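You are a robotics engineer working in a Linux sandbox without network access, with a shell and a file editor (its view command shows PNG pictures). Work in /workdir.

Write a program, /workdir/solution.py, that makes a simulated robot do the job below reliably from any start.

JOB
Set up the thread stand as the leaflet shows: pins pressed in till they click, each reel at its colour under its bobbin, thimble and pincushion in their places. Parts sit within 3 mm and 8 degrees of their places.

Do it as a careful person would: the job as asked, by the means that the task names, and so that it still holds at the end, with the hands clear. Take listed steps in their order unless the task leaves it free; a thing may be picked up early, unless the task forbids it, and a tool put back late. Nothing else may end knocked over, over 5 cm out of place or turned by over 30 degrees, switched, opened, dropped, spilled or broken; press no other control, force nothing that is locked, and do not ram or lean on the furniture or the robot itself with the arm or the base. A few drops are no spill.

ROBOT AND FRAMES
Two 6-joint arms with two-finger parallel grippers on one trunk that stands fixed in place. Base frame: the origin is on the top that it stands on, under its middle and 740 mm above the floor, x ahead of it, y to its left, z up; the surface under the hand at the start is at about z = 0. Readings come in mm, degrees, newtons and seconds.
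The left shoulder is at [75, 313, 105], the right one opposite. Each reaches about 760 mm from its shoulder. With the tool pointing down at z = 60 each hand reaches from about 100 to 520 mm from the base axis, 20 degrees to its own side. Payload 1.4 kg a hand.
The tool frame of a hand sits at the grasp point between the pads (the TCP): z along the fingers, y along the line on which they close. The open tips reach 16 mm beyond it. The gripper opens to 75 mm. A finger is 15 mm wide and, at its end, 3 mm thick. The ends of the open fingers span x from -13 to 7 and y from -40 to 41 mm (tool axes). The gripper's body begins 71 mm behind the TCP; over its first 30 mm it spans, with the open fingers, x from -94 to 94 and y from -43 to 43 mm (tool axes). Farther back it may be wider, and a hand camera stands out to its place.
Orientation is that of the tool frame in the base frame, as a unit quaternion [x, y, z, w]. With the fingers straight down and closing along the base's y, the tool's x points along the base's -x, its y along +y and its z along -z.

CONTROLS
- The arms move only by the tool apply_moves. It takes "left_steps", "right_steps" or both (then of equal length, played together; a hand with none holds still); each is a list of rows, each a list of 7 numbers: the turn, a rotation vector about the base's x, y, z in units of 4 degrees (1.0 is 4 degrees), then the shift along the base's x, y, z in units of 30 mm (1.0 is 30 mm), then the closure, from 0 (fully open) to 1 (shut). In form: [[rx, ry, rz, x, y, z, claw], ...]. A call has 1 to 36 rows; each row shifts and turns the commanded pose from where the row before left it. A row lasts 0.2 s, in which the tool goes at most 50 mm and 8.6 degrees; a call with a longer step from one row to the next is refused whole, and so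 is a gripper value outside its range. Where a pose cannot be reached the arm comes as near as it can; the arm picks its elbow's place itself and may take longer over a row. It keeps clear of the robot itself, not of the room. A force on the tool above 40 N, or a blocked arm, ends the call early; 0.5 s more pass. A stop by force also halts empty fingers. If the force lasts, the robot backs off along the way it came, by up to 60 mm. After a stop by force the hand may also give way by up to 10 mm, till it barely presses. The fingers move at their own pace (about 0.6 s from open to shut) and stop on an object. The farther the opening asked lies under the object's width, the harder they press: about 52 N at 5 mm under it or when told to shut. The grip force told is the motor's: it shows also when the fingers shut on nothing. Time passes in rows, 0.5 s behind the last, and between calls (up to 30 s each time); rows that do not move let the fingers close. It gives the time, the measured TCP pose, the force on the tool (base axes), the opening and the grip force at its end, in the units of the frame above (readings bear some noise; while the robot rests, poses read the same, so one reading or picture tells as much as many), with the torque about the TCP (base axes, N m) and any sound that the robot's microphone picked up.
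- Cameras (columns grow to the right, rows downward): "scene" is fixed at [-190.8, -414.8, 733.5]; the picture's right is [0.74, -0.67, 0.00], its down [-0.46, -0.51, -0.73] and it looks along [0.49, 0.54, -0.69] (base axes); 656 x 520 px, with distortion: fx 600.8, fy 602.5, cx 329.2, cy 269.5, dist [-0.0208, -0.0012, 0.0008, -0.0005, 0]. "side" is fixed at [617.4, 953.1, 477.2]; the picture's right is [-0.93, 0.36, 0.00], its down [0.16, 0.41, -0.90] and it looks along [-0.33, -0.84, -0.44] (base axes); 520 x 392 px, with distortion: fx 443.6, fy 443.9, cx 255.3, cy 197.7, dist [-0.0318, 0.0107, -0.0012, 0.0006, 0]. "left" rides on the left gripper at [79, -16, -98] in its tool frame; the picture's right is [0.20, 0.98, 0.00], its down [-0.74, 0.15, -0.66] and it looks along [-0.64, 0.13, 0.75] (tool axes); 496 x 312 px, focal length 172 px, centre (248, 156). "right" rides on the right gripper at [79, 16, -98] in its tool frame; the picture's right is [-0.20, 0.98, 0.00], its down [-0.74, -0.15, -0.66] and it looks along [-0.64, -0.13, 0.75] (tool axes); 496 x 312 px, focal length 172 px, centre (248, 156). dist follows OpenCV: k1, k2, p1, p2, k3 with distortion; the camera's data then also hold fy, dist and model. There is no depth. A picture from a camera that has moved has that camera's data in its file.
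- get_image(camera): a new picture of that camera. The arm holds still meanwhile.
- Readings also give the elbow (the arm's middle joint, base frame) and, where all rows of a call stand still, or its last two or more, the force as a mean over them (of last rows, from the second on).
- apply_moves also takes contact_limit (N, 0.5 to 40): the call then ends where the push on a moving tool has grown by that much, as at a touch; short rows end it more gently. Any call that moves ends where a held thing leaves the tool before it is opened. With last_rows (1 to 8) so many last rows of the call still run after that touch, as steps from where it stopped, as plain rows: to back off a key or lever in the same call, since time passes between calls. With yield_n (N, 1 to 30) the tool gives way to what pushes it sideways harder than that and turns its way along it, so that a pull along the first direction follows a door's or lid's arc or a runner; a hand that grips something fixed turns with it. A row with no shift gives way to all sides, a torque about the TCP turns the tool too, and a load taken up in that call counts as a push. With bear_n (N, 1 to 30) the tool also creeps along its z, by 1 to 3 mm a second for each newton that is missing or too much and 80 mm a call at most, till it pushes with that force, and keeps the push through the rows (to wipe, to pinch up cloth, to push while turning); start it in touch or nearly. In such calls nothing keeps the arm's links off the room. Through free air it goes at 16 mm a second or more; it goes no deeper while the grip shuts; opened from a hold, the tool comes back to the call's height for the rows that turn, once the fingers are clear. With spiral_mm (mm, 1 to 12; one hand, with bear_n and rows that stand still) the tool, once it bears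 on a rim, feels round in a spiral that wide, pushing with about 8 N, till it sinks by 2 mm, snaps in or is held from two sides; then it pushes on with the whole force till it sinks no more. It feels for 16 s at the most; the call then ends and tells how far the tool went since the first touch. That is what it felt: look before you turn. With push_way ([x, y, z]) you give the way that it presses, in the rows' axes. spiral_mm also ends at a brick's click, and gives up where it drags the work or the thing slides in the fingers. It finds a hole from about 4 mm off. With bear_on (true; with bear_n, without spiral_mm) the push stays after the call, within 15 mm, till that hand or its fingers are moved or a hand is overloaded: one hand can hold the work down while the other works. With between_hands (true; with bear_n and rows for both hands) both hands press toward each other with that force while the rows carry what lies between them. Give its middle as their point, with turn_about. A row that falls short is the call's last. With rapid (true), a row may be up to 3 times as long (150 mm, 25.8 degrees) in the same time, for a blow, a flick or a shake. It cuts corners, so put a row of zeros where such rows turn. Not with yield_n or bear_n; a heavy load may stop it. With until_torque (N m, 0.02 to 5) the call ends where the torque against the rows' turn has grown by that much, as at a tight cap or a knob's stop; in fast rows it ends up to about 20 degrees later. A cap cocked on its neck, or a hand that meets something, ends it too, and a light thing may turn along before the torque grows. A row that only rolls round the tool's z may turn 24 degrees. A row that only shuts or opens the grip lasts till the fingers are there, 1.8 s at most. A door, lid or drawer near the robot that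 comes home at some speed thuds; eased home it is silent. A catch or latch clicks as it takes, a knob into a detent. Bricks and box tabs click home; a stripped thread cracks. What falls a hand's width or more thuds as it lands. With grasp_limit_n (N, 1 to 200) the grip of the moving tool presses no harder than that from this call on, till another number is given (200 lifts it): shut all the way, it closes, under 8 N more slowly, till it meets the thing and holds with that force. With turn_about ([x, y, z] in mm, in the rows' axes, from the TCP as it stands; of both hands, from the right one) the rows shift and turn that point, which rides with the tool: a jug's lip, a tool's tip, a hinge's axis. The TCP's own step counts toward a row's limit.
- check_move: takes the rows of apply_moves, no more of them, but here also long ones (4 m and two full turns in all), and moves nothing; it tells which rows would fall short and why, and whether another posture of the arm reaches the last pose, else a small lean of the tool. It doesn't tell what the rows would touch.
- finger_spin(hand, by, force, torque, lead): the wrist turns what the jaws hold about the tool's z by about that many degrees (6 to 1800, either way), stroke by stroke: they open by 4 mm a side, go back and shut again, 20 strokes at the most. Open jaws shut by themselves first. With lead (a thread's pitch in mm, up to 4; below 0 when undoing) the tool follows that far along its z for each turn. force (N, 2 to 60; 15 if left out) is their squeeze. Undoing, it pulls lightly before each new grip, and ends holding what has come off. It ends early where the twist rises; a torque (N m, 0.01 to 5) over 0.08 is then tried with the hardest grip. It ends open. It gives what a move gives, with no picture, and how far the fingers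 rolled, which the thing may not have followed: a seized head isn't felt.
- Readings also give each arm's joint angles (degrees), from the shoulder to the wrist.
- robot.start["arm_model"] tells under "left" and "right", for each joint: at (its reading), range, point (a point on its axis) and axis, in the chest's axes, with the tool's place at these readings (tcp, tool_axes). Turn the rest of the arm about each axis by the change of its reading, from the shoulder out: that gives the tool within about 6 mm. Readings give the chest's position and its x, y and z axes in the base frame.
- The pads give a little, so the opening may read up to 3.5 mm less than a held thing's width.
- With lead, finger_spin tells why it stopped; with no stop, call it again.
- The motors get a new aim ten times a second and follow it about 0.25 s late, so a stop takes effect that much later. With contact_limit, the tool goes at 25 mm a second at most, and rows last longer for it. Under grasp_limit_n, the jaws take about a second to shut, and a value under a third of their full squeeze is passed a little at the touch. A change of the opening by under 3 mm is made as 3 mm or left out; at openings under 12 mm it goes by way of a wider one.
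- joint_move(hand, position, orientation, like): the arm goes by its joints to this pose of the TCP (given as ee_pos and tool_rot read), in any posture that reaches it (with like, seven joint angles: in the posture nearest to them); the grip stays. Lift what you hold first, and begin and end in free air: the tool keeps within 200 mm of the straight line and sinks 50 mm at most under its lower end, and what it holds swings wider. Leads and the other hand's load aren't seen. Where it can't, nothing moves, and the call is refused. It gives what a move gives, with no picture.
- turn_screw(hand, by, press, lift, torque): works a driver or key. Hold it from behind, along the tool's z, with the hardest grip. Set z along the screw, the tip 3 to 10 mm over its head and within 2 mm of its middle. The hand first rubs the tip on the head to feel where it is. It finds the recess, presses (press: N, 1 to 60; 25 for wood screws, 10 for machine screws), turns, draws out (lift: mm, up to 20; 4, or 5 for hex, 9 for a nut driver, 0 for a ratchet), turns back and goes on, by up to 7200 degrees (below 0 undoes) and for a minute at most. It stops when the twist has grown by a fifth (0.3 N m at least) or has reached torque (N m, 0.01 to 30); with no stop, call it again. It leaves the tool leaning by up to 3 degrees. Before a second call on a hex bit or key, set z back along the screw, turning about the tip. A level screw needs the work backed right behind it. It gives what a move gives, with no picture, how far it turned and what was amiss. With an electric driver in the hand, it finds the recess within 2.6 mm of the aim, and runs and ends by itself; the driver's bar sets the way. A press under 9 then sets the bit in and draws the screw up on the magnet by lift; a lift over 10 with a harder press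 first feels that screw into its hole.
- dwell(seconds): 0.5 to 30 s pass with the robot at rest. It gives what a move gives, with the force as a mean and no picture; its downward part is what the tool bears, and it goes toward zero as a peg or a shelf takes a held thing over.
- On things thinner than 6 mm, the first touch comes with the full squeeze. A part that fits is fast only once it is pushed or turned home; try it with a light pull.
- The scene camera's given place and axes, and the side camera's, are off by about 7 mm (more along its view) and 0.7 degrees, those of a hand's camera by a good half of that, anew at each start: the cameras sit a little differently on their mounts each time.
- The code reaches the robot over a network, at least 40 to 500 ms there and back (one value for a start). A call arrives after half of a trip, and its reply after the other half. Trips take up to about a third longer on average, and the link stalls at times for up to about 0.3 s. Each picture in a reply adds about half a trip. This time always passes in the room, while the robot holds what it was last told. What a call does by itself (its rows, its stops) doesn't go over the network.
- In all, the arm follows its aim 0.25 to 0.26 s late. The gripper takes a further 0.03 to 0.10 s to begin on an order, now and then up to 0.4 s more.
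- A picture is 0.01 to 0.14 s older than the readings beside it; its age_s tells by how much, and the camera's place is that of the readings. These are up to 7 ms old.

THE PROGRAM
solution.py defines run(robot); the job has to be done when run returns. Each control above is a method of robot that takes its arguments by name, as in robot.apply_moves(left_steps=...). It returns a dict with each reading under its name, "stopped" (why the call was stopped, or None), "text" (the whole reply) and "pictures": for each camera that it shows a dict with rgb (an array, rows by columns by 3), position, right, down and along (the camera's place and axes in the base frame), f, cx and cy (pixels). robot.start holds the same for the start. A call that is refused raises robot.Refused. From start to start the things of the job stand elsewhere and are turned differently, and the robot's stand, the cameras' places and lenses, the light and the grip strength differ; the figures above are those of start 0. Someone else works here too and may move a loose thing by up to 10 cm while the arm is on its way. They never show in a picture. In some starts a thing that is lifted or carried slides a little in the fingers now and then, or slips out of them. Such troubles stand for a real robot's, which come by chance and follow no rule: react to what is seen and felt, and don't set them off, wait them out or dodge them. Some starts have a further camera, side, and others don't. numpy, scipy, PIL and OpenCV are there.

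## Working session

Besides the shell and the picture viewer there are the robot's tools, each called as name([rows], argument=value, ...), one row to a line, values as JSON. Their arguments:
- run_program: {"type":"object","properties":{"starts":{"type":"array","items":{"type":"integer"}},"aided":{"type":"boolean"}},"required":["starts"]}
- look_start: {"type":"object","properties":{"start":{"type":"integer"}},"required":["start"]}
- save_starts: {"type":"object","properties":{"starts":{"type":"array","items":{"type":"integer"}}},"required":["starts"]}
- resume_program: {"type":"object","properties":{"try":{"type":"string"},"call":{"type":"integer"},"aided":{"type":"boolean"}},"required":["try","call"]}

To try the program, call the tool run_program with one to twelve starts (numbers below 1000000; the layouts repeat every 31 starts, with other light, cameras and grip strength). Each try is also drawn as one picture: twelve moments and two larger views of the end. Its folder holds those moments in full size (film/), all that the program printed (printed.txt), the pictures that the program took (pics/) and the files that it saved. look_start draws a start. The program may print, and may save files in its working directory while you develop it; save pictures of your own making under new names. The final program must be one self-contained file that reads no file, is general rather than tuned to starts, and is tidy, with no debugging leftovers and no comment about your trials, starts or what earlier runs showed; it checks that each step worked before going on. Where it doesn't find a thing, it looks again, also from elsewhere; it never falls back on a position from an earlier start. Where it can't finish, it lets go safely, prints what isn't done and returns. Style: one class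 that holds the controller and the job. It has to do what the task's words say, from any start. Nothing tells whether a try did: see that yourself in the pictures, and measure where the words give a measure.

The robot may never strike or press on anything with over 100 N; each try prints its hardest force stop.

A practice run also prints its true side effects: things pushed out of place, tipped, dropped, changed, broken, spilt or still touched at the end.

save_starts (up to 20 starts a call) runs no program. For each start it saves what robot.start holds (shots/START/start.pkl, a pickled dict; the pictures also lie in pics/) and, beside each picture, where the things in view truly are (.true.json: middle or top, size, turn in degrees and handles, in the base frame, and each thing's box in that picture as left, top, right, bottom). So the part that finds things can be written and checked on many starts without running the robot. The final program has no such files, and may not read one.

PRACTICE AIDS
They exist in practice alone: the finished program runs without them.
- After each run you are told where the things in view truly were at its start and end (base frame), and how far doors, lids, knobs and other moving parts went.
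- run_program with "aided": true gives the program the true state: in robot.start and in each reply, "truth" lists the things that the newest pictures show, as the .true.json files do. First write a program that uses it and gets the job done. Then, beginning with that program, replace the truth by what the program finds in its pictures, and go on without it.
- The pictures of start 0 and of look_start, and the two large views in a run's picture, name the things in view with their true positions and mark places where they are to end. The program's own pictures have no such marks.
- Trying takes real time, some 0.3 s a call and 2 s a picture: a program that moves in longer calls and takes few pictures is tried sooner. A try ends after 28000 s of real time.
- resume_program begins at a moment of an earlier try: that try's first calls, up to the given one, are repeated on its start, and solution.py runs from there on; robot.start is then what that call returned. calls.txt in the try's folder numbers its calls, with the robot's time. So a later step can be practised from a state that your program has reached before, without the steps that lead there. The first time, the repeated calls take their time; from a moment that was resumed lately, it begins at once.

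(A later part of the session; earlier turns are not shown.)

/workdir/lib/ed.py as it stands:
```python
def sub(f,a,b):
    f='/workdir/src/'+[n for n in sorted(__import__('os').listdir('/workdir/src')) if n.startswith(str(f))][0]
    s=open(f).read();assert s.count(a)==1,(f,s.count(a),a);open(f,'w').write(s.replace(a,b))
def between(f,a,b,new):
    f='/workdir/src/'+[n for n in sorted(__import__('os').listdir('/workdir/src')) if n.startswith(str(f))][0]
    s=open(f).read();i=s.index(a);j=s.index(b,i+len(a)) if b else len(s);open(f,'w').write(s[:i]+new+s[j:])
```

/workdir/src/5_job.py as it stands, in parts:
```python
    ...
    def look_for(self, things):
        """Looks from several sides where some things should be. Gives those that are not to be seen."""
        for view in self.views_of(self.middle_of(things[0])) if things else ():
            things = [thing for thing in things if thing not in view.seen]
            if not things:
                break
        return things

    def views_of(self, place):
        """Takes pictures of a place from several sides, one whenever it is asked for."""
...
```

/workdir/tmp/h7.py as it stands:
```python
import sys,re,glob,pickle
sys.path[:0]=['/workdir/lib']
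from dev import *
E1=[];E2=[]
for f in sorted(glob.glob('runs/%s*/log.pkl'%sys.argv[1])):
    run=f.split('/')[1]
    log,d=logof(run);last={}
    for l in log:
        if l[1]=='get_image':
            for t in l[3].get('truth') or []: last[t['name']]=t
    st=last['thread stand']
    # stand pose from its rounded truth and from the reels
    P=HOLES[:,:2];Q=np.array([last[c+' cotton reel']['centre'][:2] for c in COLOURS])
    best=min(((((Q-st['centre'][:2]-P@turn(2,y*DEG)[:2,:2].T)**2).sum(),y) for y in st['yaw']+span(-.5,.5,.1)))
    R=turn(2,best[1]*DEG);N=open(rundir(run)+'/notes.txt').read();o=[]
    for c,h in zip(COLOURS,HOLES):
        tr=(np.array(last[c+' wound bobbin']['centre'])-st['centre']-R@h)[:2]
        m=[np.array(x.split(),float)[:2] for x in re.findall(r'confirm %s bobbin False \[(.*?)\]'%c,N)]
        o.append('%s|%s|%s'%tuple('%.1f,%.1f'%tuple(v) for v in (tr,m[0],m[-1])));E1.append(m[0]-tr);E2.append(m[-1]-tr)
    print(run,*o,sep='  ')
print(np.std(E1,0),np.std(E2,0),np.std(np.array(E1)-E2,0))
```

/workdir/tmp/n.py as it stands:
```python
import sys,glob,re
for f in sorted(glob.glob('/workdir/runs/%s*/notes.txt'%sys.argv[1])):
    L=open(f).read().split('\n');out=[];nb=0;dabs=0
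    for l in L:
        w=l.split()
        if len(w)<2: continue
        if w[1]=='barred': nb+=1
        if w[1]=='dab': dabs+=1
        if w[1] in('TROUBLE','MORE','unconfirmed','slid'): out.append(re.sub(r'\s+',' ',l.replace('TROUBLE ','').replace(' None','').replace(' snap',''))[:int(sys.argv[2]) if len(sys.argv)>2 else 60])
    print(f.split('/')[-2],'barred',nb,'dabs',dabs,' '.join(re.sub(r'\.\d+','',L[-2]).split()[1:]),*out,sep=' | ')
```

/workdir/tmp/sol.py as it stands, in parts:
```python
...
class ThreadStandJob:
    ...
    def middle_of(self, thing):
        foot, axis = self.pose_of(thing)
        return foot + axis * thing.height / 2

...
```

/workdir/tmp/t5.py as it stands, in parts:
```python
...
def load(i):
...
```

run_program(starts=[114,115,116,117,119,120,121,122,123], aided=true)

```text
start 114: the program ran to its end; ended at 1417 s after 783 calls; force stops 0; side effects: none; picture: runs/034_start114/film.png
truly, at the start (base frame, mm): thread stand middle [243.0, 172.0, 24.0], turned 104.0 degrees; red cotton reel middle [461.0, 377.0, 21.0], turned -176.0 degrees; red wound bobbin middle [-14.0, -173.0, 6.0], turned -127.0 degrees; yellow cotton reel middle [294.0, 413.0, 21.0], turned 83.0 degrees; yellow wound bobbin middle [356.0, -200.0, 6.0], turned 32.0 degrees; green cotton reel middle [412.0, 526.0, 21.0], turned -164.0 degrees; green wound bobbin middle [111.0, -75.0, 6.0], turned 77.0 degrees; blue cotton reel middle [239.0, 356.0, 21.0], turned -22.0 degrees; blue wound bobbin middle [205.0, -167.0, 6.0], turned 110.0 degrees; purple cotton reel middle [325.0, 358.0, 21.0], turned -99.0 degrees; purple wound bobbin middle [222.0, -84.0, 6.0], turned -107.0 degrees; pink cotton reel middle [237.0, 573.0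, 21.0], turned 50.0 degrees; pink wound bobbin middle [166.0, -54.0, 6.0], turned -157.0 degrees; steel thimble middle [137.0, 353.0, 11.0], turned -91.0 degrees; red pincushion middle [153.0, 436.0, 19.0], turned -97.0 degrees; brass reel pin middle [321.0, -30.0, 48.0], turned -105.0 degrees
truly, at the end (base frame, mm): thread stand middle [243.0, 172.0, 24.0], turned 104.0 degrees; red cotton reel middle [302.0, 79.0, 47.0], turned 146.0 degrees; red wound bobbin middle [300.0, 79.0, 74.0], turned -41.0 degrees; yellow cotton reel middle [285.0, 141.0, 47.0], turned 31.0 degrees; yellow wound bobbin middle [286.0, 141.0, 74.0], turned 17.0 degrees; green cotton reel middle [268.0, 205.0, 47.0], turned 150.0 degrees; green wound bobbin middle [268.0, 204.0, 74.0], turned 137.0 degrees; blue cotton reel middle [230.0, 61.0, 71.0], turned -95.0 degrees; blue wound bobbin middle [229.0, 60.0, 98.0], turned 139.0 degrees; purple cotton reel middle [214.0, 124.0, 71.0], turned -158.0 degrees; purple wound bobbin middle [213.0, 123.0, 98.0], turned -85.0 degrees; pink cotton reel middle [197.0, 187.0, 71.0], turned -33.0 degrees; pink wound bobbin middle [197.0, 186.0, 98.0], turned -126.0 degrees; steel thimble middle [255.0, 276.0, 35.0], turned -160.0 degrees; red pincushion middle [184.0, 257.0, 57.0], turned -172.0 degrees; brass reel pin middle [198.0, 186.0, 74.0], turned -88.0 degrees

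start 115: the program ran to its end; ended at 1728 s after 938 calls; force stops 0; side effects: none; picture: runs/034_start115/film.png
truly, at the start (base frame, mm): thread stand middle [287.0, 234.0, 24.0], turned -31.0 degrees; red cotton reel middle [432.0, 467.0, 21.0], turned 1.0 degrees; red wound bobbin middle [144.0, -198.0, 6.0], turned 45.0 degrees; yellow cotton reel middle [306.0, 497.0, 21.0], turned -138.0 degrees; yellow wound bobbin middle [430.0, -128.0, 6.0], turned -166.0 degrees; green cotton reel middle [413.0, 521.0, 21.0], turned -23.0 degrees; green wound bobbin middle [236.0, 66.0, 6.0], turned -73.0 degrees; blue cotton reel middle [310.0, 438.0, 21.0], turned -67.0 degrees; blue wound bobbin middle [204.0, 11.0, 6.0], turned -4.0 degrees; purple cotton reel middle [368.0, 458.0, 21.0], turned -74.0 degrees; purple wound bobbin middle [84.0, -41.0, 6.0], turned 91.0 degrees; pink cotton reel middle [402.0, 577.0, 21.0], turned 70.0 degrees; pink wound bobbin middle [275.0, -48.0, 6.0], turned -90.0 degrees; steel thimble middle [171.0, 449.0, 11.0], turned -94.0 degrees; red pincushion middle [173.0, 532.0, 19.0], turned -123.0 degrees; brass reel pin middle [331.0, 27.0, 48.0], turned -88.0 degrees
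truly, at the end (base frame, mm): thread stand middle [287.0, 234.0, 24.0], turned -31.0 degrees; red cotton reel middle [180.0, 259.0, 47.0], turned 10.0 degrees; red wound bobbin middle [179.0, 259.0, 74.0], turned 115.0 degrees; yellow cotton reel middle [235.0, 226.0, 47.0], turned 155.0 degrees; yellow wound bobbin middle [235.0, 226.0, 74.0], turned -120.0 degrees; green cotton reel middle [291.0, 193.0, 47.0], turned -83.0 degrees; green wound bobbin middle [291.0, 193.0, 74.0], turned -44.0 degrees; blue cotton reel middle [218.0, 323.0, 71.0], turned -76.0 degrees; blue wound bobbin middle [218.0, 323.0, 98.0], turned 63.0 degrees; purple cotton reel middle [273.0, 290.0, 71.0], turned -105.0 degrees; purple wound bobbin middle [273.0, 289.0, 98.0], turned 89.0 degrees; pink cotton reel middle [329.0, 256.0, 71.0], turned 26.0 degrees; pink wound bobbin middle [330.0, 257.0, 98.0], turned -30.0 degrees; steel thimble middle [351.0, 151.0, 35.0], turned 174.0 degrees; red pincushion middle [390.0, 215.0, 57.0], turned 161.0 degrees; brass reel pin middle [180.0, 260.0, 50.0], turned -43.0 degrees

start 116: the program ran to its end; ended at 1368 s after 718 calls; force stops 0; side effects: none; picture: runs/034_start116/film.png
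truly, at the start (base frame, mm): thread stand middle [281.0, -156.0, 24.0], turned -176.0 degrees; red cotton reel middle [420.0, -14.0, 21.0], turned -173.0 degrees; red wound bobbin middle [167.0, -512.0, 6.0], turned -116.0 degrees; yellow cotton reel middle [415.0, 92.0, 21.0], turned -81.0 degrees; yellow wound bobbin middle [211.0, -463.0, 6.0], turned -115.0 degrees; green cotton reel middle [380.0, 180.0, 21.0], turned 8.0 degrees; green wound bobbin middle [265.0, -361.0, 6.0], turned -85.0 degrees; blue cotton reel middle [290.0, -25.0, 21.0], turned -88.0 degrees; blue wound bobbin middle [196.0, -371.0, 6.0], turned -69.0 degrees; purple cotton reel middle [308.0, 64.0, 21.0], turned 110.0 degrees; purple wound bobbin middle [133.0, -398.0, 6.0], turned 150.0 degrees; pink cotton reel middle [171.0, 180.0, 21.0], turned 50.0 degrees; pink wound bobbin middle [232.0, -323.0, 6.0], turned 96.0 degrees; steel thimble middle [97.0, -113.0, 11.0], turned -93.0 degrees; red pincushion middle [224.0, 79.0, 19.0], turned -109.0 degrees; brass reel pin middle [336.0, -442.0, 48.0], turned -86.0 degrees
truly, at the end (base frame, mm): thread stand middle [281.0, -156.0, 24.0], turned -176.0 degrees; red cotton reel middle [382.0, -116.0, 47.0], turned -162.0 degrees; red wound bobbin middle [382.0, -116.0, 74.0], turned -26.0 degrees; yellow cotton reel middle [319.0, -120.0, 47.0], turned -127.0 degrees; yellow wound bobbin middle [319.0, -120.0, 74.0], turned -34.0 degrees; green cotton reel middle [254.0, -123.0, 47.0], turned -37.0 degrees; green wound bobbin middle [254.0, -123.0, 74.0], turned -33.0 degrees; blue cotton reel middle [388.0, -188.0, 71.0], turned -128.0 degrees; blue wound bobbin middle [389.0, -189.0, 98.0], turned -2.0 degrees; purple cotton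 reel middle [324.0, -193.0, 71.0], turned 80.0 degrees; purple wound bobbin middle [324.0, -194.0, 98.0], turned 159.0 degrees; pink cotton reel middle [259.0, -198.0, 71.0], turned 7.0 degrees; pink wound bobbin middle [259.0, -197.0, 98.0], turned 155.0 degrees; steel thimble middle [182.0, -124.0, 35.0], turned -95.0 degrees; red pincushion middle [187.0, -199.0, 57.0], turned -147.0 degrees; brass reel pin middle [319.0, -120.0, 50.0], turned -11.0 degrees

start 117: the program ran to its end; ended at 1530 s after 734 calls; force stops 0; side effects: none; picture: runs/034_start117/film.png
truly, at the start (base frame, mm): thread stand middle [283.0, 235.0, 24.0], turned -91.0 degrees; red cotton reel middle [536.0, 498.0, 21.0], turned -125.0 degrees; red wound bobbin middle [143.0, -84.0, 6.0], turned -43.0 degrees; yellow cotton reel middle [423.0, 446.0, 21.0], turned 12.0 degrees; yellow wound bobbin middle [178.0, -129.0, 6.0], turned -86.0 degrees; green cotton reel middle [356.0, 686.0, 21.0], turned -32.0 degrees; green wound bobbin middle [274.0, -57.0, 6.0], turned -74.0 degrees; blue cotton reel middle [219.0, 460.0, 21.0], turned 78.0 degrees; blue wound bobbin middle [165.0, 86.0, 6.0], turned -67.0 degrees; purple cotton reel middle [422.0, 312.0, 21.0], turned 162.0 degrees; purple wound bobbin middle [114.0, -41.0, 6.0], turned -15.0 degrees; pink cotton reel middle [229.0, 535.0, 21.0], turned -97.0 degrees; pink wound bobbin middle [398.0, 116.0, 6.0], turned -163.0 degrees; steel thimble middle [284.0, 438.0, 11.0], turned 9.0 degrees; red pincushion middle [110.0, 434.0, 19.0], turned -102.0 degrees; brass reel pin middle [379.0, 57.0, 48.0], turned -93.0 degrees
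truly, at the end (base frame, mm): thread stand middle [283.0, 235.0, 24.0], turned -91.0 degrees; red cotton reel middle [249.0, 341.0, 47.0], turned -117.0 degrees; red wound bobbin middle [249.0, 340.0, 74.0], turned 50.0 degrees; yellow cotton reel middle [249.0, 275.0, 47.0], turned -17.0 degrees; yellow wound bobbin middle [248.0, 275.0, 74.0], turned -19.0 degrees; green cotton reel middle [248.0, 211.0, 47.0], turned -97.0 degrees; green wound bobbin middle [248.0, 211.0, 74.0], turned -33.0 degrees; blue cotton reel middle [323.0, 340.0, 71.0], turned 41.0 degrees; blue wound bobbin middle [324.0, 340.0, 98.0], turned 5.0 degrees; purple cotton reel middle [323.0, 274.0, 71.0], turned 145.0 degrees; purple wound bobbin middle [323.0, 274.0, 98.0], turned 61.0 degrees; pink cotton reel middle [322.0, 208.0, 71.0], turned -170.0 degrees; pink wound bobbin middle [323.0, 208.0, 98.0], turned 176.0 degrees; steel thimble middle [244.0, 139.0, 35.0], turned -94.0 degrees; red pincushion middle [319.0, 137.0, 57.0], turned 131.0 degrees; brass reel pin middle [250.0, 340.0, 50.0], turned -31.0 degrees
Not done: the thimble: it did not get to its seat

start 119: the program ran to its end; ended at 1111 s after 696 calls; force stops 0; side effects: none; picture: runs/034_start119/film.png
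truly, at the start (base frame, mm): thread stand middle [294.0, -196.0, 24.0], turned 175.0 degrees; red cotton reel middle [464.0, 44.0, 21.0], turned 152.0 degrees; red wound bobbin middle [66.0, -498.0, 6.0], turned 135.0 degrees; yellow cotton reel middle [217.0, 77.0, 21.0], turned -91.0 degrees; yellow wound bobbin middle [277.0, -506.0, 6.0], turned -18.0 degrees; green cotton reel middle [418.0, 210.0, 21.0], turned 121.0 degrees; green wound bobbin middle [197.0, -333.0, 6.0], turned 23.0 degrees; blue cotton reel middle [288.0, 5.0, 21.0], turned 100.0 degrees; blue wound bobbin middle [203.0, -459.0, 6.0], turned 133.0 degrees; purple cotton reel middle [394.0, -15.0, 21.0], turned -80.0 degrees; purple wound bobbin middle [266.0, -571.0, 6.0], turned -171.0 degrees; pink cotton reel middle [384.0, 84.0, 21.0], turned -120.0 degrees; pink wound bobbin middle [290.0, -333.0, 6.0], turned -61.0 degrees; steel thimble middle [211.0, -27.0, 11.0], turned -115.0 degrees; red pincushion middle [104.0, 4.0, 19.0], turned -79.0 degrees; brass reel pin middle [345.0, -333.0, 48.0], turned -86.0 degrees
truly, at the end (base frame, mm): thread stand middle [294.0, -196.0, 24.0], turned 175.0 degrees; red cotton reel middle [402.0, -170.0, 47.0], turned 160.0 degrees; red wound bobbin middle [402.0, -172.0, 74.0], turned -105.0 degrees; yellow cotton reel middle [336.0, -166.0, 47.0], turned -118.0 degrees; yellow wound bobbin middle [337.0, -166.0, 74.0], turned 50.0 degrees; green cotton reel middle [272.0, -161.0, 47.0], turned 63.0 degrees; green wound bobbin middle [272.0, -161.0, 74.0], turned 90.0 degrees; blue cotton reel middle [394.0, -245.0, 71.0], turned 57.0 degrees; blue wound bobbin middle [395.0, -245.0, 98.0], turned -168.0 degrees; purple cotton reel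 middle [329.0, -239.0, 71.0], turned -101.0 degrees; purple wound bobbin middle [329.0, -240.0, 98.0], turned -104.0 degrees; pink cotton reel middle [265.0, -233.0, 71.0], turned -158.0 degrees; pink wound bobbin middle [267.0, -234.0, 98.0], turned -47.0 degrees; steel thimble middle [200.0, -151.0, 35.0], turned -130.0 degrees; red pincushion middle [194.0, -225.0, 57.0], turned -114.0 degrees; brass reel pin middle [402.0, -171.0, 50.0], turned -56.0 degrees

start 120: the program ran to its end; ended at 1217 s after 712 calls; force stops 0; side effects: none; picture: runs/034_start120/film.png
truly, at the start (base frame, mm): thread stand middle [331.0, 214.0, 24.0], turned -150.0 degrees; red cotton reel middle [484.0, 572.0, 21.0], turned 30.0 degrees; red wound bobbin middle [250.0, -218.0, 6.0], turned -95.0 degrees; yellow cotton reel middle [397.0, 535.0, 21.0], turned -152.0 degrees; yellow wound bobbin middle [233.0, -131.0, 6.0], turned 10.0 degrees; green cotton reel middle [472.0, 650.0, 21.0], turned 43.0 degrees; green wound bobbin middle [134.0, 132.0, 6.0], turned 90.0 degrees; blue cotton reel middle [207.0, 439.0, 21.0], turned -140.0 degrees; blue wound bobbin middle [327.0, 27.0, 6.0], turned -86.0 degrees; purple cotton reel middle [445.0, 478.0, 21.0], turned 95.0 degrees; purple wound bobbin middle [62.0, 54.0, 6.0], turned -8.0 degrees; pink cotton reel middle [243.0, 555.0, 21.0], turned 94.0 degrees; pink wound bobbin middle [259.0, 22.0, 6.0], turned -68.0 degrees; steel thimble middle [141.0, 392.0, 11.0], turned 59.0 degrees; red pincushion middle [133.0, 514.0, 19.0], turned -98.0 degrees; brass reel pin middle [410.0, 23.0, 48.0], turned -106.0 degrees
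truly, at the end (base frame, mm): thread stand middle [331.0, 214.0, 24.0], turned -150.0 degrees; red cotton reel middle [406.0, 295.0, 47.0], turned -37.0 degrees; red wound bobbin middle [405.0, 295.0, 74.0], turned -73.0 degrees; yellow cotton reel middle [350.0, 263.0, 47.0], turned 115.0 degrees; yellow wound bobbin middle [349.0, 262.0, 74.0], turned 69.0 degrees; green cotton reel middle [292.0, 230.0, 47.0], turned -25.0 degrees; green wound bobbin middle [292.0, 230.0, 74.0], turned 128.0 degrees; blue cotton reel middle [442.0, 231.0, 71.0], turned 160.0 degrees; blue wound bobbin middle [443.0, 230.0, 98.0], turned -48.0 degrees; purple cotton reel middle [386.0, 199.0, 71.0], turned 58.0 degrees; purple wound bobbin middle [386.0, 198.0, 98.0], turned 40.0 degrees; pink cotton reel middle [329.0, 166.0, 71.0], turned 11.0 degrees; pink wound bobbin middle [329.0, 166.0, 98.0], turned -48.0 degrees; steel thimble middle [229.0, 199.0, 35.0], turned 28.0 degrees; red pincushion middle [265.0, 133.0, 57.0], turned 149.0 degrees; brass reel pin middle [406.0, 295.0, 50.0], turned -78.0 degrees

start 121: the program ran to its end; ended at 1273 s after 727 calls; force stops 0; side effects: none; picture: runs/034_start121/film.png
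truly, at the start (base frame, mm): thread stand middle [276.0, 178.0, 24.0], turned -81.0 degrees; red cotton reel middle [450.0, 437.0, 21.0], turned 37.0 degrees; red wound bobbin middle [61.0, -88.0, 6.0], turned -138.0 degrees; yellow cotton reel middle [323.0, 457.0, 21.0], turned -67.0 degrees; yellow wound bobbin middle [198.0, -173.0, 6.0], turned -127.0 degrees; green cotton reel middle [399.0, 537.0, 21.0], turned -115.0 degrees; green wound bobbin middle [102.0, 106.0, 6.0], turned -112.0 degrees; blue cotton reel middle [293.0, 387.0, 21.0], turned 75.0 degrees; blue wound bobbin middle [354.0, -25.0, 6.0], turned -76.0 degrees; purple cotton reel middle [468.0, 316.0, 21.0], turned -139.0 degrees; purple wound bobbin middle [217.0, -22.0, 6.0], turned 88.0 degrees; pink cotton reel middle [257.0, 554.0, 21.0], turned -111.0 degrees; pink wound bobbin middle [178.0, -11.0, 6.0], turned -79.0 degrees; steel thimble middle [148.0, 239.0, 11.0], turned -31.0 degrees; red pincushion middle [246.0, 495.0, 19.0], turned -92.0 degrees; brass reel pin middle [347.0, -114.0, 48.0], turned -74.0 degrees
truly, at the end (base frame, mm): thread stand middle [276.0, 177.0, 24.0], turned -81.0 degrees; red cotton reel middle [227.0, 275.0, 47.0], turned 24.0 degrees; red wound bobbin middle [226.0, 276.0, 74.0], turned -26.0 degrees; yellow cotton reel middle [237.0, 212.0, 47.0], turned -98.0 degrees; yellow wound bobbin middle [236.0, 212.0, 74.0], turned -75.0 degrees; green cotton reel middle [247.0, 147.0, 47.0], turned -147.0 degrees; green wound bobbin middle [246.0, 147.0, 74.0], turned -80.0 degrees; blue cotton reel middle [300.0, 288.0, 71.0], turned 55.0 degrees; blue wound bobbin middle [301.0, 288.0, 98.0], turned -25.0 degrees; purple cotton reel middle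 [311.0, 223.0, 71.0], turned -155.0 degrees; purple wound bobbin middle [310.0, 223.0, 98.0], turned 125.0 degrees; pink cotton reel middle [320.0, 159.0, 71.0], turned 166.0 degrees; pink wound bobbin middle [319.0, 159.0, 98.0], turned -41.0 degrees; steel thimble middle [255.0, 76.0, 35.0], turned -94.0 degrees; red pincushion middle [328.0, 88.0, 57.0], turned 179.0 degrees; brass reel pin middle [227.0, 276.0, 50.0], turned -5.0 degrees

start 122: the program ran to its end; ended at 1289 s after 710 calls; force stops 0; side effects: none; picture: runs/034_start122/film.png
truly, at the start (base frame, mm): thread stand middle [322.0, -169.0, 24.0], turned 29.0 degrees; red cotton reel middle [317.0, 32.0, 21.0], turned -158.0 degrees; red wound bobbin middle [464.0, -566.0, 6.0], turned 124.0 degrees; yellow cotton reel middle [237.0, 32.0, 21.0], turned 45.0 degrees; yellow wound bobbin middle [681.0, -364.0, 6.0], turned -100.0 degrees; green cotton reel middle [159.0, 258.0, 21.0], turned -90.0 degrees; green wound bobbin middle [371.0, -394.0, 6.0], turned -73.0 degrees; blue cotton reel middle [150.0, -71.0, 21.0], turned 140.0 degrees; blue wound bobbin middle [499.0, -266.0, 6.0], turned -176.0 degrees; purple cotton reel middle [338.0, 94.0, 21.0], turned -68.0 degrees; purple wound bobbin middle [265.0, -409.0, 6.0], turned 56.0 degrees; pink cotton reel middle [222.0, 119.0, 21.0], turned -15.0 degrees; pink wound bobbin middle [335.0, -367.0, 6.0], turned -46.0 degrees; steel thimble middle [95.0, -17.0, 11.0], turned -5.0 degrees; red pincushion middle [89.0, -152.0, 19.0], turned -21.0 degrees; brass reel pin middle [513.0, -204.0, 48.0], turned -38.0 degrees
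truly, at the end (base frame, mm): thread stand middle [322.0, -169.0, 24.0], turned 29.0 degrees; red cotton reel middle [247.0, -250.0, 47.0], turned 125.0 degrees; red wound bobbin middle [246.0, -249.0, 74.0], turned 169.0 degrees; yellow cotton reel middle [304.0, -217.0, 47.0], turned -38.0 degrees; yellow wound bobbin middle [304.0, -217.0, 74.0], turned -38.0 degrees; green cotton reel middle [360.0, -185.0, 47.0], turned -127.0 degrees; green wound bobbin middle [361.0, -185.0, 74.0], turned -37.0 degrees; blue cotton reel middle [212.0, -184.0, 71.0], turned 110.0 degrees; blue wound bobbin middle [211.0, -184.0, 98.0], turned -110.0 degrees; purple cotton reel middle [267.0, -153.0, 71.0], turned -84.0 degrees; purple wound bobbin middle [268.0, -152.0, 98.0], turned 123.0 degrees; pink cotton reel middle [324.0, -121.0, 71.0], turned -53.0 degrees; pink wound bobbin middle [324.0, -121.0, 98.0], turned -2.0 degrees; steel thimble middle [426.0, -154.0, 35.0], turned -67.0 degrees; red pincushion middle [389.0, -89.0, 57.0], turned -44.0 degrees; brass reel pin middle [268.0, -153.0, 73.0], turned -20.0 degrees

start 123: the program ran to its end; ended at 1281 s after 719 calls; force stops 0; side effects: none; picture: runs/034_start123/film.png
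truly, at the start (base frame, mm): thread stand middle [351.0, 81.0, 24.0], turned -68.0 degrees; red cotton reel middle [436.0, 406.0, 21.0], turned -115.0 degrees; red wound bobbin middle [57.0, -129.0, 6.0], turned 71.0 degrees; yellow cotton reel middle [333.0, 363.0, 21.0], turned 74.0 degrees; yellow wound bobbin middle [273.0, -276.0, 6.0], turned 9.0 degrees; green cotton reel middle [347.0, 448.0, 21.0], turned -124.0 degrees; green wound bobbin middle [196.0, -109.0, 6.0], turned 95.0 degrees; blue cotton reel middle [276.0, 338.0, 21.0], turned -81.0 degrees; blue wound bobbin middle [149.0, -65.0, 6.0], turned -174.0 degrees; purple cotton reel middle [486.0, 276.0, 21.0], turned -127.0 degrees; purple wound bobbin middle [180.0, -177.0, 6.0], turned -111.0 degrees; pink cotton reel middle [244.0, 387.0, 21.0], turned 86.0 degrees; pink wound bobbin middle [191.0, -37.0, 6.0], turned -135.0 degrees; steel thimble middle [308.0, 278.0, 11.0], turned -108.0 degrees; red pincushion middle [157.0, 267.0, 19.0], turned -112.0 degrees; brass reel pin middle [353.0, -142.0, 48.0], turned -105.0 degrees
truly, at the end (base frame, mm): thread stand middle [351.0, 81.0, 24.0], turned -68.0 degrees; red cotton reel middle [281.0, 166.0, 47.0], turned -114.0 degrees; red wound bobbin middle [280.0, 166.0, 74.0], turned 147.0 degrees; yellow cotton reel middle [304.0, 105.0, 47.0], turned 75.0 degrees; yellow wound bobbin middle [304.0, 105.0, 74.0], turned 50.0 degrees; green cotton reel middle [328.0, 45.0, 47.0], turned 139.0 degrees; green wound bobbin middle [329.0, 44.0, 74.0], turned 93.0 degrees; blue cotton reel middle [348.0, 194.0, 71.0], turned -111.0 degrees; blue wound bobbin middle [348.0, 194.0, 98.0], turned -124.0 degrees; purple cotton reel middle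 [374.0, 134.0, 71.0], turned -149.0 degrees; purple wound bobbin middle [373.0, 133.0, 98.0], turned -66.0 degrees; pink cotton reel middle [397.0, 74.0, 71.0], turned 10.0 degrees; pink wound bobbin middle [397.0, 73.0, 98.0], turned -108.0 degrees; steel thimble middle [352.0, -22.0, 35.0], turned -153.0 degrees; red pincushion middle [421.0, 6.0, 57.0], turned 73.0 degrees; brass reel pin middle [349.0, 194.0, 74.0], turned -74.0 degrees
```

```bash
cd /workdir && python tmp/n.py 034 70; python tmp/h7.py 034 | tail -12; grep -n "thimble" runs/034_start117/notes.txt | cut -c1-170
```

```text
034_start114 | barred | 0 | dabs | 27 | real 899 cpu 122 MB 213 | #337 it is not where it was seen | #719 no hand can take it | #720 no hand can take it | #720 no hand can take it | #720 no hand can take it | #720 no hand can take it | #720 no hand can take it
034_start115 | barred | 2 | dabs | 21 | real 996 cpu 125 MB 228
034_start116 | barred | 3 | dabs | 21 | real 849 cpu 113 MB 221
034_start117 | barred | 0 | dabs | 20 | real 947 cpu 110 MB 271 | #413 it is not where it was seen
034_start119 | barred | 0 | dabs | 20 | real 737 cpu 107 MB 226
034_start120 | barred | 4 | dabs | 21 | real 768 cpu 105 MB 227 | #603 the left arm fell short
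034_start121 | barred | 1 | dabs | 21 | real 819 cpu 111 MB 219 | #319 slid [ 6.53 -0.09 35.46] [-0.25 0.01 -0.97] [ 2.87 0.2 35.1 ] [-0
034_start122 | barred | 0 | dabs | 20 | real 815 cpu 109 MB 216
034_start123 | barred | 1 | dabs | 21 | real 809 cpu 110 MB 216
034_start114  -1.2,0.4|-1.2,0.8|-0.9,0.7  1.0,-0.5|0.1,-0.5|0.2,-0.1  -0.7,-0.5|-1.9,-0.0|-1.3,0.4  -0.6,-0.1|0.1,-0.4|-0.4,0.1  -0.3,-0.0|0.0,0.1|-0.2,0.3  -0.0,0.1|-0.5,0.6|-0.7,0.9
034_start115  -0.9,-0.4|-0.8,-0.7|2.0,-0.9  -0.7,-0.1|0.0,-0.1|-0.1,0.2  -0.6,0.1|-0.1,-0.0|0.1,0.1  0.2,0.0|0.2,0.1|-0.2,0.5  -0.6,-0.7|-0.9,-0.7|-1.2,-0.4  0.5,0.6|0.2,0.7|0.3,0.8
034_start116  -1.2,-0.8|-1.2,-0.7|-1.1,-1.0  0.6,0.1|0.6,-0.8|0.6,-1.0  0.4,2.0|0.9,0.6|0.3,0.2  0.2,0.0|0.7,-0.1|0.7,-0.4  0.0,-0.1|0.7,-0.2|0.5,-0.7  -0.1,1.8|0.7,0.0|0.3,-0.3
034_start117  -1.9,-0.3|-1.0,-0.2|-1.1,-0.5  -2.4,-0.3|-0.8,-0.1|-0.9,-0.5  -1.8,0.7|-0.7,0.5|-1.0,-0.0  -0.9,0.4|-0.1,0.7|-0.1,0.5  -1.3,-0.6|-0.6,-0.5|-0.6,-0.8  -0.8,-1.6|0.5,-0.9|0.4,-1.2
034_start119  0.7,-0.5|0.5,-0.6|0.4,-0.6  0.5,0.3|0.6,-0.3|0.4,-0.5  0.3,0.1|0.5,-0.6|0.3,-0.7  -0.4,0.3|-0.1,0.4|-0.4,0.1  -1.6,0.1|-0.7,-0.3|-1.0,-0.3  1.2,0.9|1.2,0.1|1.0,0.1
034_start120  -0.6,0.1|-0.1,0.0|-0.6,0.0  -0.2,-0.5|0.2,-0.3|-0.1,-0.6  -0.9,-0.1|-0.3,-0.9|-0.7,-1.2  0.5,-0.8|-0.0,-0.5|0.1,-0.6  -0.1,-0.4|0.0,-0.5|-0.5,-0.5  -0.8,0.0|-0.4,0.0|-0.7,-0.6
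034_start121  -1.0,0.5|-0.8,-0.1|-0.7,-0.1  -1.1,0.7|-1.1,-0.2|-1.0,-0.3  -1.3,-0.1|-0.5,-0.2|-0.9,-0.3  0.9,0.9|1.5,0.3|1.6,0.2  -0.2,0.1|-0.2,0.2|-0.2,0.1  -1.4,0.3|-0.6,-0.1|-0.6,-0.4
034_start122  -0.9,0.4|-0.1,-0.3|-0.5,-0.3  0.6,0.4|0.3,0.4|0.3,0.4  1.0,0.4|0.2,0.6|0.4,0.6  0.6,1.0|1.0,0.5|0.6,0.2  1.0,1.0|0.8,0.2|0.9,0.7  0.4,0.0|-0.1,-0.2|0.4,0.8
034_start123  -0.5,0.5|0.1,-0.1|0.0,0.1  -1.2,-0.4|-0.6,-0.3|-0.3,-0.5  -1.0,-1.3|-0.6,-0.7|-0.3,-1.2  -0.9,0.3|-0.5,0.2|-0.2,0.2  -0.7,-0.6|-0.5,-0.6|-0.3,-0.5  -1.4,-0.5|-0.8,-0.0|-0.3,-0.2
[0.54 0.48] [0.62 0.57] [0.48 0.3 ]
296:#650 plan the thimble 0.13 left [ 0.15  0.09 -0.98] [0. 0. 1.] 34 [285.21 437.26   0.  ] [0. 0. 1.]
308:#673 placed the thimble True 0
309:#673 confirm the thimble False [0.17 0.29 0.  ] 1.29
330:#708 confirm the thimble True [ 0.03 -0.33  0.  ] 5.00
333:#719 track the thimble [245.26 136.73  44.87] 4 6.088398 [245.56 137.32  34.99] [-0.    0.01  1.  ]
334:#722 confirm the thimble False [0.23 0.18 0.  ] 1.22
341:#731 confirm the thimble True [-0.   -0.14  0.  ] 5.00
```

```bash
cd /workdir && sed -n '/^#70[0-9] /,$p' runs/034_start114/notes.txt | cut -c1-150 | head -40; echo; sed -n '322,345p' runs/034_start117/notes.txt | cut -c1-150; cat tmp/v.py; ls runs/034_start117/pics | tail -28 | tr '\n' ' '
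```

```text
#703 take 0 0 [ 0.25 -0.74  0.16]
#704 shut 19.70
#706 load [-0.69 -0.    0.08  0.15 -0.09  0.03] 0.92821723
#706 stance 0.00 [-0.78  0.6  -0.17] [ 0.14 -0.1  -0.98]
#709 load [-0.23 -0.15 -0.38  0.35 -0.01 -0.04] 0.8200577
#713 load [-0.36  0.01 -0.23  0.28 -0.28 -0.04] 0.8371654
#713 hover [0. 0. 0.] [ 0.68 -0.27 24.88] [-0.34  0.1  57.29] 8
#714 dab [-0.75 -1.16 18.04] [-0.1, -0.3, 0.7]
#715 down [-0.95 -0.12  0.45] [0.0, -1.5, 1.8]
#716 load [-0.36 -0.47 -0.2   0.13 -0.42  0.1 ] 0.7620993
#716 centre [-0.98 -0.23  0.38]
#716 seated [-0.98 -0.23  0.38] [-0.79  0.59 -0.17] 104.60
#719 placed pink bobbin True 0
#719 confirm pink bobbin False [-0.5   0.57  0.  ] 1.39
#719 TROUBLE no hand can take it None snap
#720 TROUBLE no hand can take it None snap
#720 TROUBLE no hand can take it None snap
#720 TROUBLE no hand can take it None snap
#720 TROUBLE no hand can take it None snap
#720 TROUBLE no hand can take it None snap
#724 plan the pincushion 6.06 left [ 0.03  0.08 -1.  ] [0. 0. 1.] 57 [155.91 434.38   0.  ] [0. 0. 1.]
#729 take 29.00 0 [1.14 0.63 0.52]
#733 take 0 0 [0.76 1.28 0.26]
#734 shut 39.80
#736 load [ 0.41 -0.11 -0.14 -0.74 -0.96  0.04] 0.7834503
#736 stance 7.62 [-0.99  0.13 -0.06] [ 0.06 -0.02 -1.  ]
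#739 load [ 0.27  0.02 -0.47 -0.06 -0.13 -0.06] 0.7812067
#743 load [ 0.19  0.03 -0.6  -0.28  0.27 -0.03] 0.72894156
#743 hover [0. 0. 0.] [ 0.33  0.27 13.63] [ 0.23 -0.34 57.29] 9
#744 dab [ 0.5  -0.06  3.53] [-0.1, -0.5, 1.0]
#745 down [ 0.6  -0.17  0.56] [-0.3, -1.1, 6.1]
#745 seated [ 0.6  -0.17  0.56] [-0.99  0.13 -0.09] 104.39
#748 placed the pincushion True 0
#748 confirm the pincushion False [0.15 0.03 0.  ] 1.39
#751 plan the thimble 0.86 left [-0.09 -0.15 -0.98] [0. 0. 1.] 34 [140.23 350.11   0.  ] [0. 0. 1.]
#755 take 23.00 0 [ 0.15  0.75 -1.1 ]
#760 take 0 0 [-0.93  0.2  -0.88]
#761 shut 16.70
#763 load [-0.8  -0.19  0.18 -0.11  1.5  -0.05] 0.9074309
#763 stance 0.05 [-0.98  0.13  0.14] [-0.14  0.02 -0.99]

#699 placed the pincushion True 0
#699 confirm the pincushion False [ 1.08 -0.01  0.  ] 1.34
#708 confirm red bobbin False [-1.11 -0.5   0.  ] 1.07
#708 confirm yellow bobbin False [-1.02 -0.56  0.  ] 1.02
#708 confirm green bobbin False [-1.11 -0.06  0.  ] 1.08
#708 confirm blue bobbin False [-0.08  0.5   0.  ] 1.09
#708 confirm purple bobbin False [-0.54 -0.83  0.  ] 1.04
#708 confirm pink bobbin False [ 0.45 -1.41  0.  ] 1.14
#708 confirm the thimble True [ 0.03 -0.33  0.  ] 5.00
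#708 confirm the pincushion False [ 1.5  -1.73  0.  ] 1.19
#719 ways 1.0842502 0 6.088398 0
#719 track the thimble [245.26 136.73  44.87] 4 6.088398 [245.56 137.32  34.99] [-0.    0.01  1.  ]
#722 confirm the thimble False [0.23 0.18 0.  ] 1.22
#731 confirm red bobbin False [-1.11 -0.52  0.  ] 0.95
#731 confirm yellow bobbin False [-0.94 -0.53  0.  ] 0.90
#731 confirm green bobbin False [-1.03 -0.04  0.  ] 0.97
#731 confirm blue bobbin False [-0.12  0.45  0.  ] 0.98
#731 confirm purple bobbin False [-0.58 -0.76  0.  ] 0.92
#731 confirm pink bobbin False [ 0.39 -1.19  0.  ] 1.03
#731 confirm the thimble True [-0.   -0.14  0.  ] 5.00
#731 confirm the pincushion False [ 1.53 -1.5   0.  ] 1.08
#734 real 947.24 cpu 110.44 MB 271
import sys;sys.path[:0]=['/workdir/lib']
from dev import *
run=sys.argv[1];calls=list(map(int,sys.argv[2].split(',')));box=tuple(map(int,sys.argv[3].split(','))) if len(sys.argv)>3 else None;sc=float(sys.argv[4]) if len(sys.argv)>4 else 1.3
ims=[]
for J,name,pic in snaps(run,calls):
    v=J.look(name);im=draw(J,v,sc if name in SIDES else sc*.6,box if name in SIDES else None,solids=False) if os.environ.get('RAW')!='1' else cv2.resize(pic['rgb'][box[1]:box[3],box[0]:box[2]] if box and name in SIDES else pic['rgb'],None,fx=sc,fy=sc,interpolation=cv2.INTER_CUBIC)
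    cv2.putText(im,f'{J.n} {name}',(5,18),0,.6,(255,255,0),2);ims.append(im)
H,W=max(i.shape[0] for i in ims),max(i.shape[1] for i in ims);n=max(1,min(len(ims),int(1950//W)))
ims=[np.pad(i,((0,H-i.shape[0]),(0,W-i.shape[1]),(0,0))) for i in ims];ims+=[0*ims[0]]*(-len(ims)%n)
cv2.imwrite('tmp/a.png',np.concatenate([np.concatenate(ims[k:k+n],1) for k in range(0,len(ims),n)])[...,::-1])
752_left.json 752_left.png 757_left.json 757_left.png 760_left.json 760_left.png 763_left.json 763_left.png 766_left.json 766_left.png 770_left.json 770_left.png 773_left.json 773_left.png 776_left.json 776_left.png 777_scene.json 777_scene.png 778_side.json 778_side.png 781_left.json 781_left.png 784_left.json 784_left.png 787_left.json 787_left.png 790_left.json 790_left.png 
```

```bash
cd /workdir && python tmp/v.py 034_117 701,702,705,708,722 && sed -n '/    def measure(self/,/    def sighting_of/p;/    def locate(self/,/    def contour/p' src/3_vision.py
```

```text
    def locate(self, view, thing, foot, axis, reach, clear):
        """Slides a thing's colour template over the picture, by up to reach pixels."""
        parts = self.outline(view, thing, foot, axis)
        pixels = np.concatenate([p for _, _, p in parts])
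        if not np.isfinite(pixels).all() or np.ptp(pixels, axis=0).max() > 250:
            return Record(foot=foot, quality=0.0, visible=0.0, expected=0.0)
        corner = np.floor(pixels.min(0)) - 4
        size = (np.ceil(pixels.max(0)) + 5 - corner).astype(int)
        canvas = np.zeros(size[::-1] * 3, np.uint8)
        for k, (_, _, outline) in enumerate(parts):
            paint(canvas, (outline - corner) * 3 + 1, k + 1)
        body = (canvas > 0).astype(np.uint8)
        ring = cv2.dilate(body, np.ones((21, 21), np.uint8)) - cv2.dilate(body, np.ones((7, 7), np.uint8))
        labels = list(dict.fromkeys(label for label, _, _ in parts if label))
        regions = [(label, 0.7 / len(labels), np.isin(canvas, [k + 1 for k, p in enumerate(parts) if p[0] == label]))
                   for label in labels] + [({"pincushion": "red", "thimble": "odd"}.get(thing.kind, labels[0]), -0.3, ring)]
        reach = int(np.ceil(reach))
        shift = np.c_[np.eye(2), reach - corner]

        def crop(image):
            return cv2.warpAffine(image, shift, tuple(map(int, size + 2 * reach)), flags=cv2.INTER_NEAREST)

        glare = thing.kind == "bobbin" and not (thing.done or thing.hand) and axis @ unit(view.place - foot) > 0.95
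        clear, score, visible = crop(clear), 0, 0
        for label, weight, region in regions:
            template = cv2.resize(region.astype(np.float32), tuple(map(int, size)), interpolation=cv2.INTER_AREA)
            template /= max(template.sum(), 1e-3)
            votes = np.maximum(*(crop(self.class_map(view, name)) for name in (label, "white" if glare else label)))
            score = score + weight * cv2.matchTemplate(votes * clear, template, cv2.TM_CCORR)
            visible = visible + abs(weight) * cv2.matchTemplate(clear, template, cv2.TM_CCORR)
        offsets = grid(*[np.arange(-reach, reach + 1)] * 2)[:, ::-1]
        quality = ((score + 0.03) / (visible + 0.06)).ravel()
        best = np.argmax((1.2 * score / (visible + 0.2)).ravel() - 0.05 * (length(offsets) / reach) ** 2)
        middle = foot + axis * thing.height / 2
        depth = (middle - view.place) @ view.axes[:, 2]
        moved = view.place + ray(view, project(view, middle) + offsets[best]) * depth - middle
        return Record(foot=foot + moved, quality=quality[best], visible=min(visible.ravel()[best], 1.0),
                      expected=visible[reach, reach])

    def contour(self, view, thing, foot, axis, clear):
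    def measure(self, view, thing, foot, axis, reach, room):
        """Looks for a thing near an expected pose; gives how well it matched and the fit, if any."""
        clear = self.clear_of(view, thing, foot, axis, *room)
        match = self.locate(view, thing, foot, axis, reach, clear)
        if match.visible < 0.36 or match.quality < 0.45:
            return match, None
        middle = match.foot + axis * thing.height / 2
        sight = middle - view.place
        slack = np.zeros((5, 6))
        slack[:2, :3], slack[2, :3] = across(unit(sight)) * length(sight) * 4 / view.focal[0], 0.06 * sight
        slack[3:, 3:] = across(axis) * DEG if standing(axis) else [8 * DEG * UP, DEG * np.cross(axis, UP)]
        fit = self.fit(view, thing, match.foot, axis, clear, slack, middle)
        sound = fit and fit.support > (0.8 if thing.kind == "mast" else 0.35) and abs(fit.amounts[2]) < 4
        if sound:
            fit.worth = match.quality * match.visible
        return match, fit if sound else None

    def sighting_of(self, view, thing, fit):
```

View /workdir/tmp/a.png

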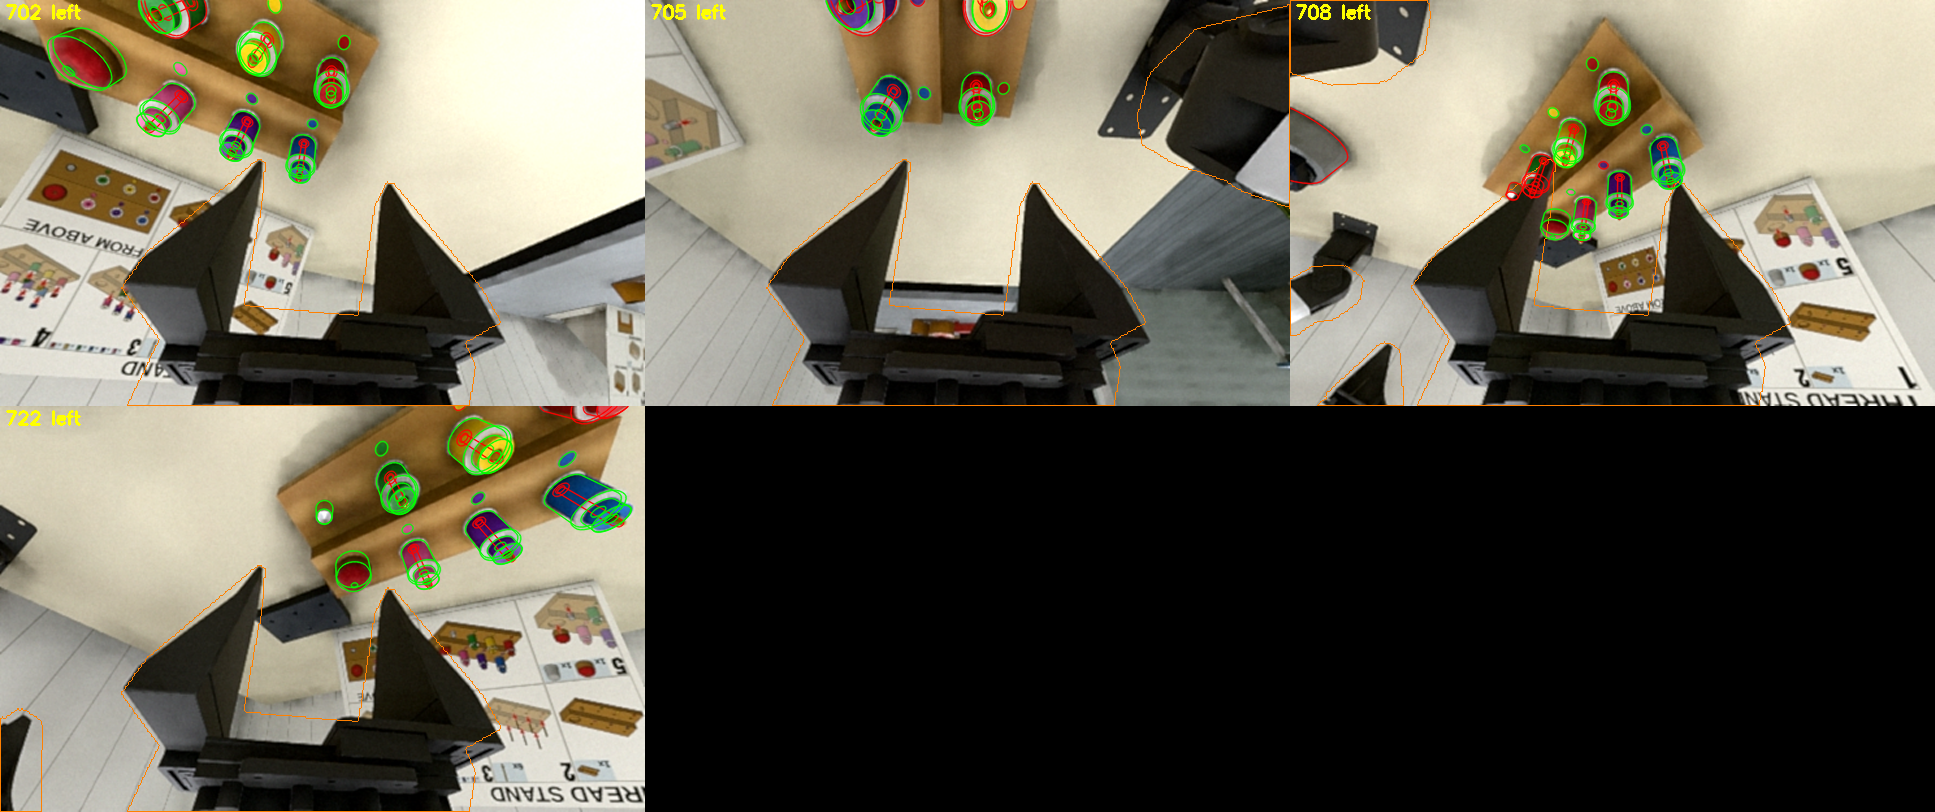

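```bash
cd /workdir && PYTHONPATH=lib python - <<'E'
from ed import *
sub(5,'''        for view in self.views_of(self.middle_of(things[0])) if things else ():
            things = [thing for thing in things if thing not in view.seen]
            if not things:
                break
        return things
''','''        seen = []
        for thing in things:
            for view in () if thing in seen else self.views_of(self.middle_of(thing)):
                seen += view.seen
                if thing in seen:
                    break
        return [thing for thing in things if thing not in seen]
''')
E
ls -d runs/*start87 runs/*start25 runs/*start56 2>/dev/null; cat tmp/x_tight.py; ls shots/25/pics; python - <<'E'
import json
d=json.load(open('/workdir/shots/25/pics/'+sorted(f for f in __import__('os').listdir('/workdir/shots/25/pics') if 'scene.true' in f)[0]))
for t in (d if isinstance(d,list) else d['things']): print({k:v for k,v in t.items() if k in('name','middle','turn','size')})
E
```

```text
runs/020_start87
runs/022_start87
runs/024_start87
runs/025_start87
runs/026_start87
def main(s):
    s.survey()
    for t in s.parts[6:]:
        p=s.pose_of(t)[0]
        if t.frame.known and min(length(p-shoulder(h)) for h in SIDES)<96:
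            seat=s.seat_at([t],PEG if t.kind=='thimble' else RECESS if t.kind=='pincushion' else HOLES[COLOURS.index(t.colour)])
            for k in range(4):
                tr=s.attempt(s.fetch,[t],seat)
                if s.held(): break
            print(t.name,p.round(),'tries',k+1,'held',bool(s.held()),tr)
            for _ in range(3):
                if s.held(): print('  aside',s.attempt(s.set_aside,t,seat),s.pose_of(t)[0].round())
Dev.main=main
000_left.json
000_left.png
000_left.true.json
000_right.json
000_right.png
000_right.true.json
000_scene.json
000_scene.png
000_scene.true.json
000_side.json
000_side.png
000_side.true.json
{'name': 'thread stand', 'size': [270.0, 147.0, 48.0]}
{'name': 'red cotton reel', 'size': [30.0, 29.0, 42.0]}
{'name': 'red wound bobbin', 'size': [21.0, 20.0, 12.0]}
{'name': 'yellow cotton reel', 'size': [30.0, 29.0, 42.0]}
{'name': 'yellow wound bobbin', 'size': [21.0, 20.0, 12.0]}
{'name': 'green cotton reel', 'size': [30.0, 29.0, 42.0]}
{'name': 'green wound bobbin', 'size': [21.0, 20.0, 12.0]}
{'name': 'blue cotton reel', 'size': [30.0, 29.0, 42.0]}
{'name': 'blue wound bobbin', 'size': [21.0, 20.0, 12.0]}
{'name': 'purple cotton reel', 'size': [30.0, 29.0, 42.0]}
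{'name': 'purple wound bobbin', 'size': [21.0, 20.0, 12.0]}
{'name': 'pink cotton reel', 'size': [30.0, 29.0, 42.0]}
{'name': 'pink wound bobbin', 'size': [21.0, 20.0, 12.0]}
{'name': 'steel thimble', 'size': [19.0, 19.0, 22.0]}
{'name': 'red pincushion', 'size': [42.0, 42.0, 37.0]}
{'name': 'brass reel pin', 'size': [11.0, 11.0, 79.0]}
```

look_start(start=25)

```text
time_s: 0.0
left_ee_pos: [397.3, 295.1, 104.9]
left_tool_rot: [-0.001, 1.0, -0.005, -0.006]
left_ft_force: [0.1, 0.1, -0.1]
left_moment: [0.0, -0.02, 0.01]
left_finger_gap: 75.0
left_grip_force: 0.1
left_joint angles: [0.5, 25.1, 0.0, 78.5, 77.1, 89.4, 0.6]
left_elbow: [191.9, 298.9, 344.1]
right_ee_pos: [397.7, -294.9, 119.3]
right_tool_rot: [0.001, 1.0, 0.004, -0.014]
right_ft_force: [-0.6, 0.7, 0.2]
right_moment: [-0.03, -0.01, -0.01]
right_finger_gap: 75.0
right_grip_force: 0.0
right_joint angles: [0.5, 26.3, 0.0, 73.8, 81.6, 89.5, 0.6]
right_elbow: [196.9, -299.0, 341.9]
chest position: [-0.1, 0.0, 105.0]
chest axes: [[1.0, 0.0, 0.0], [0.0, 1.0, 0.0], [0.0, 0.0, 1.0]]
pictures: runs/035_start25/pics/000_scene.png, runs/035_start25/pics/000_right.png, runs/035_start25/pics/000_left.png, runs/035_start25/pics/000_side.png
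```

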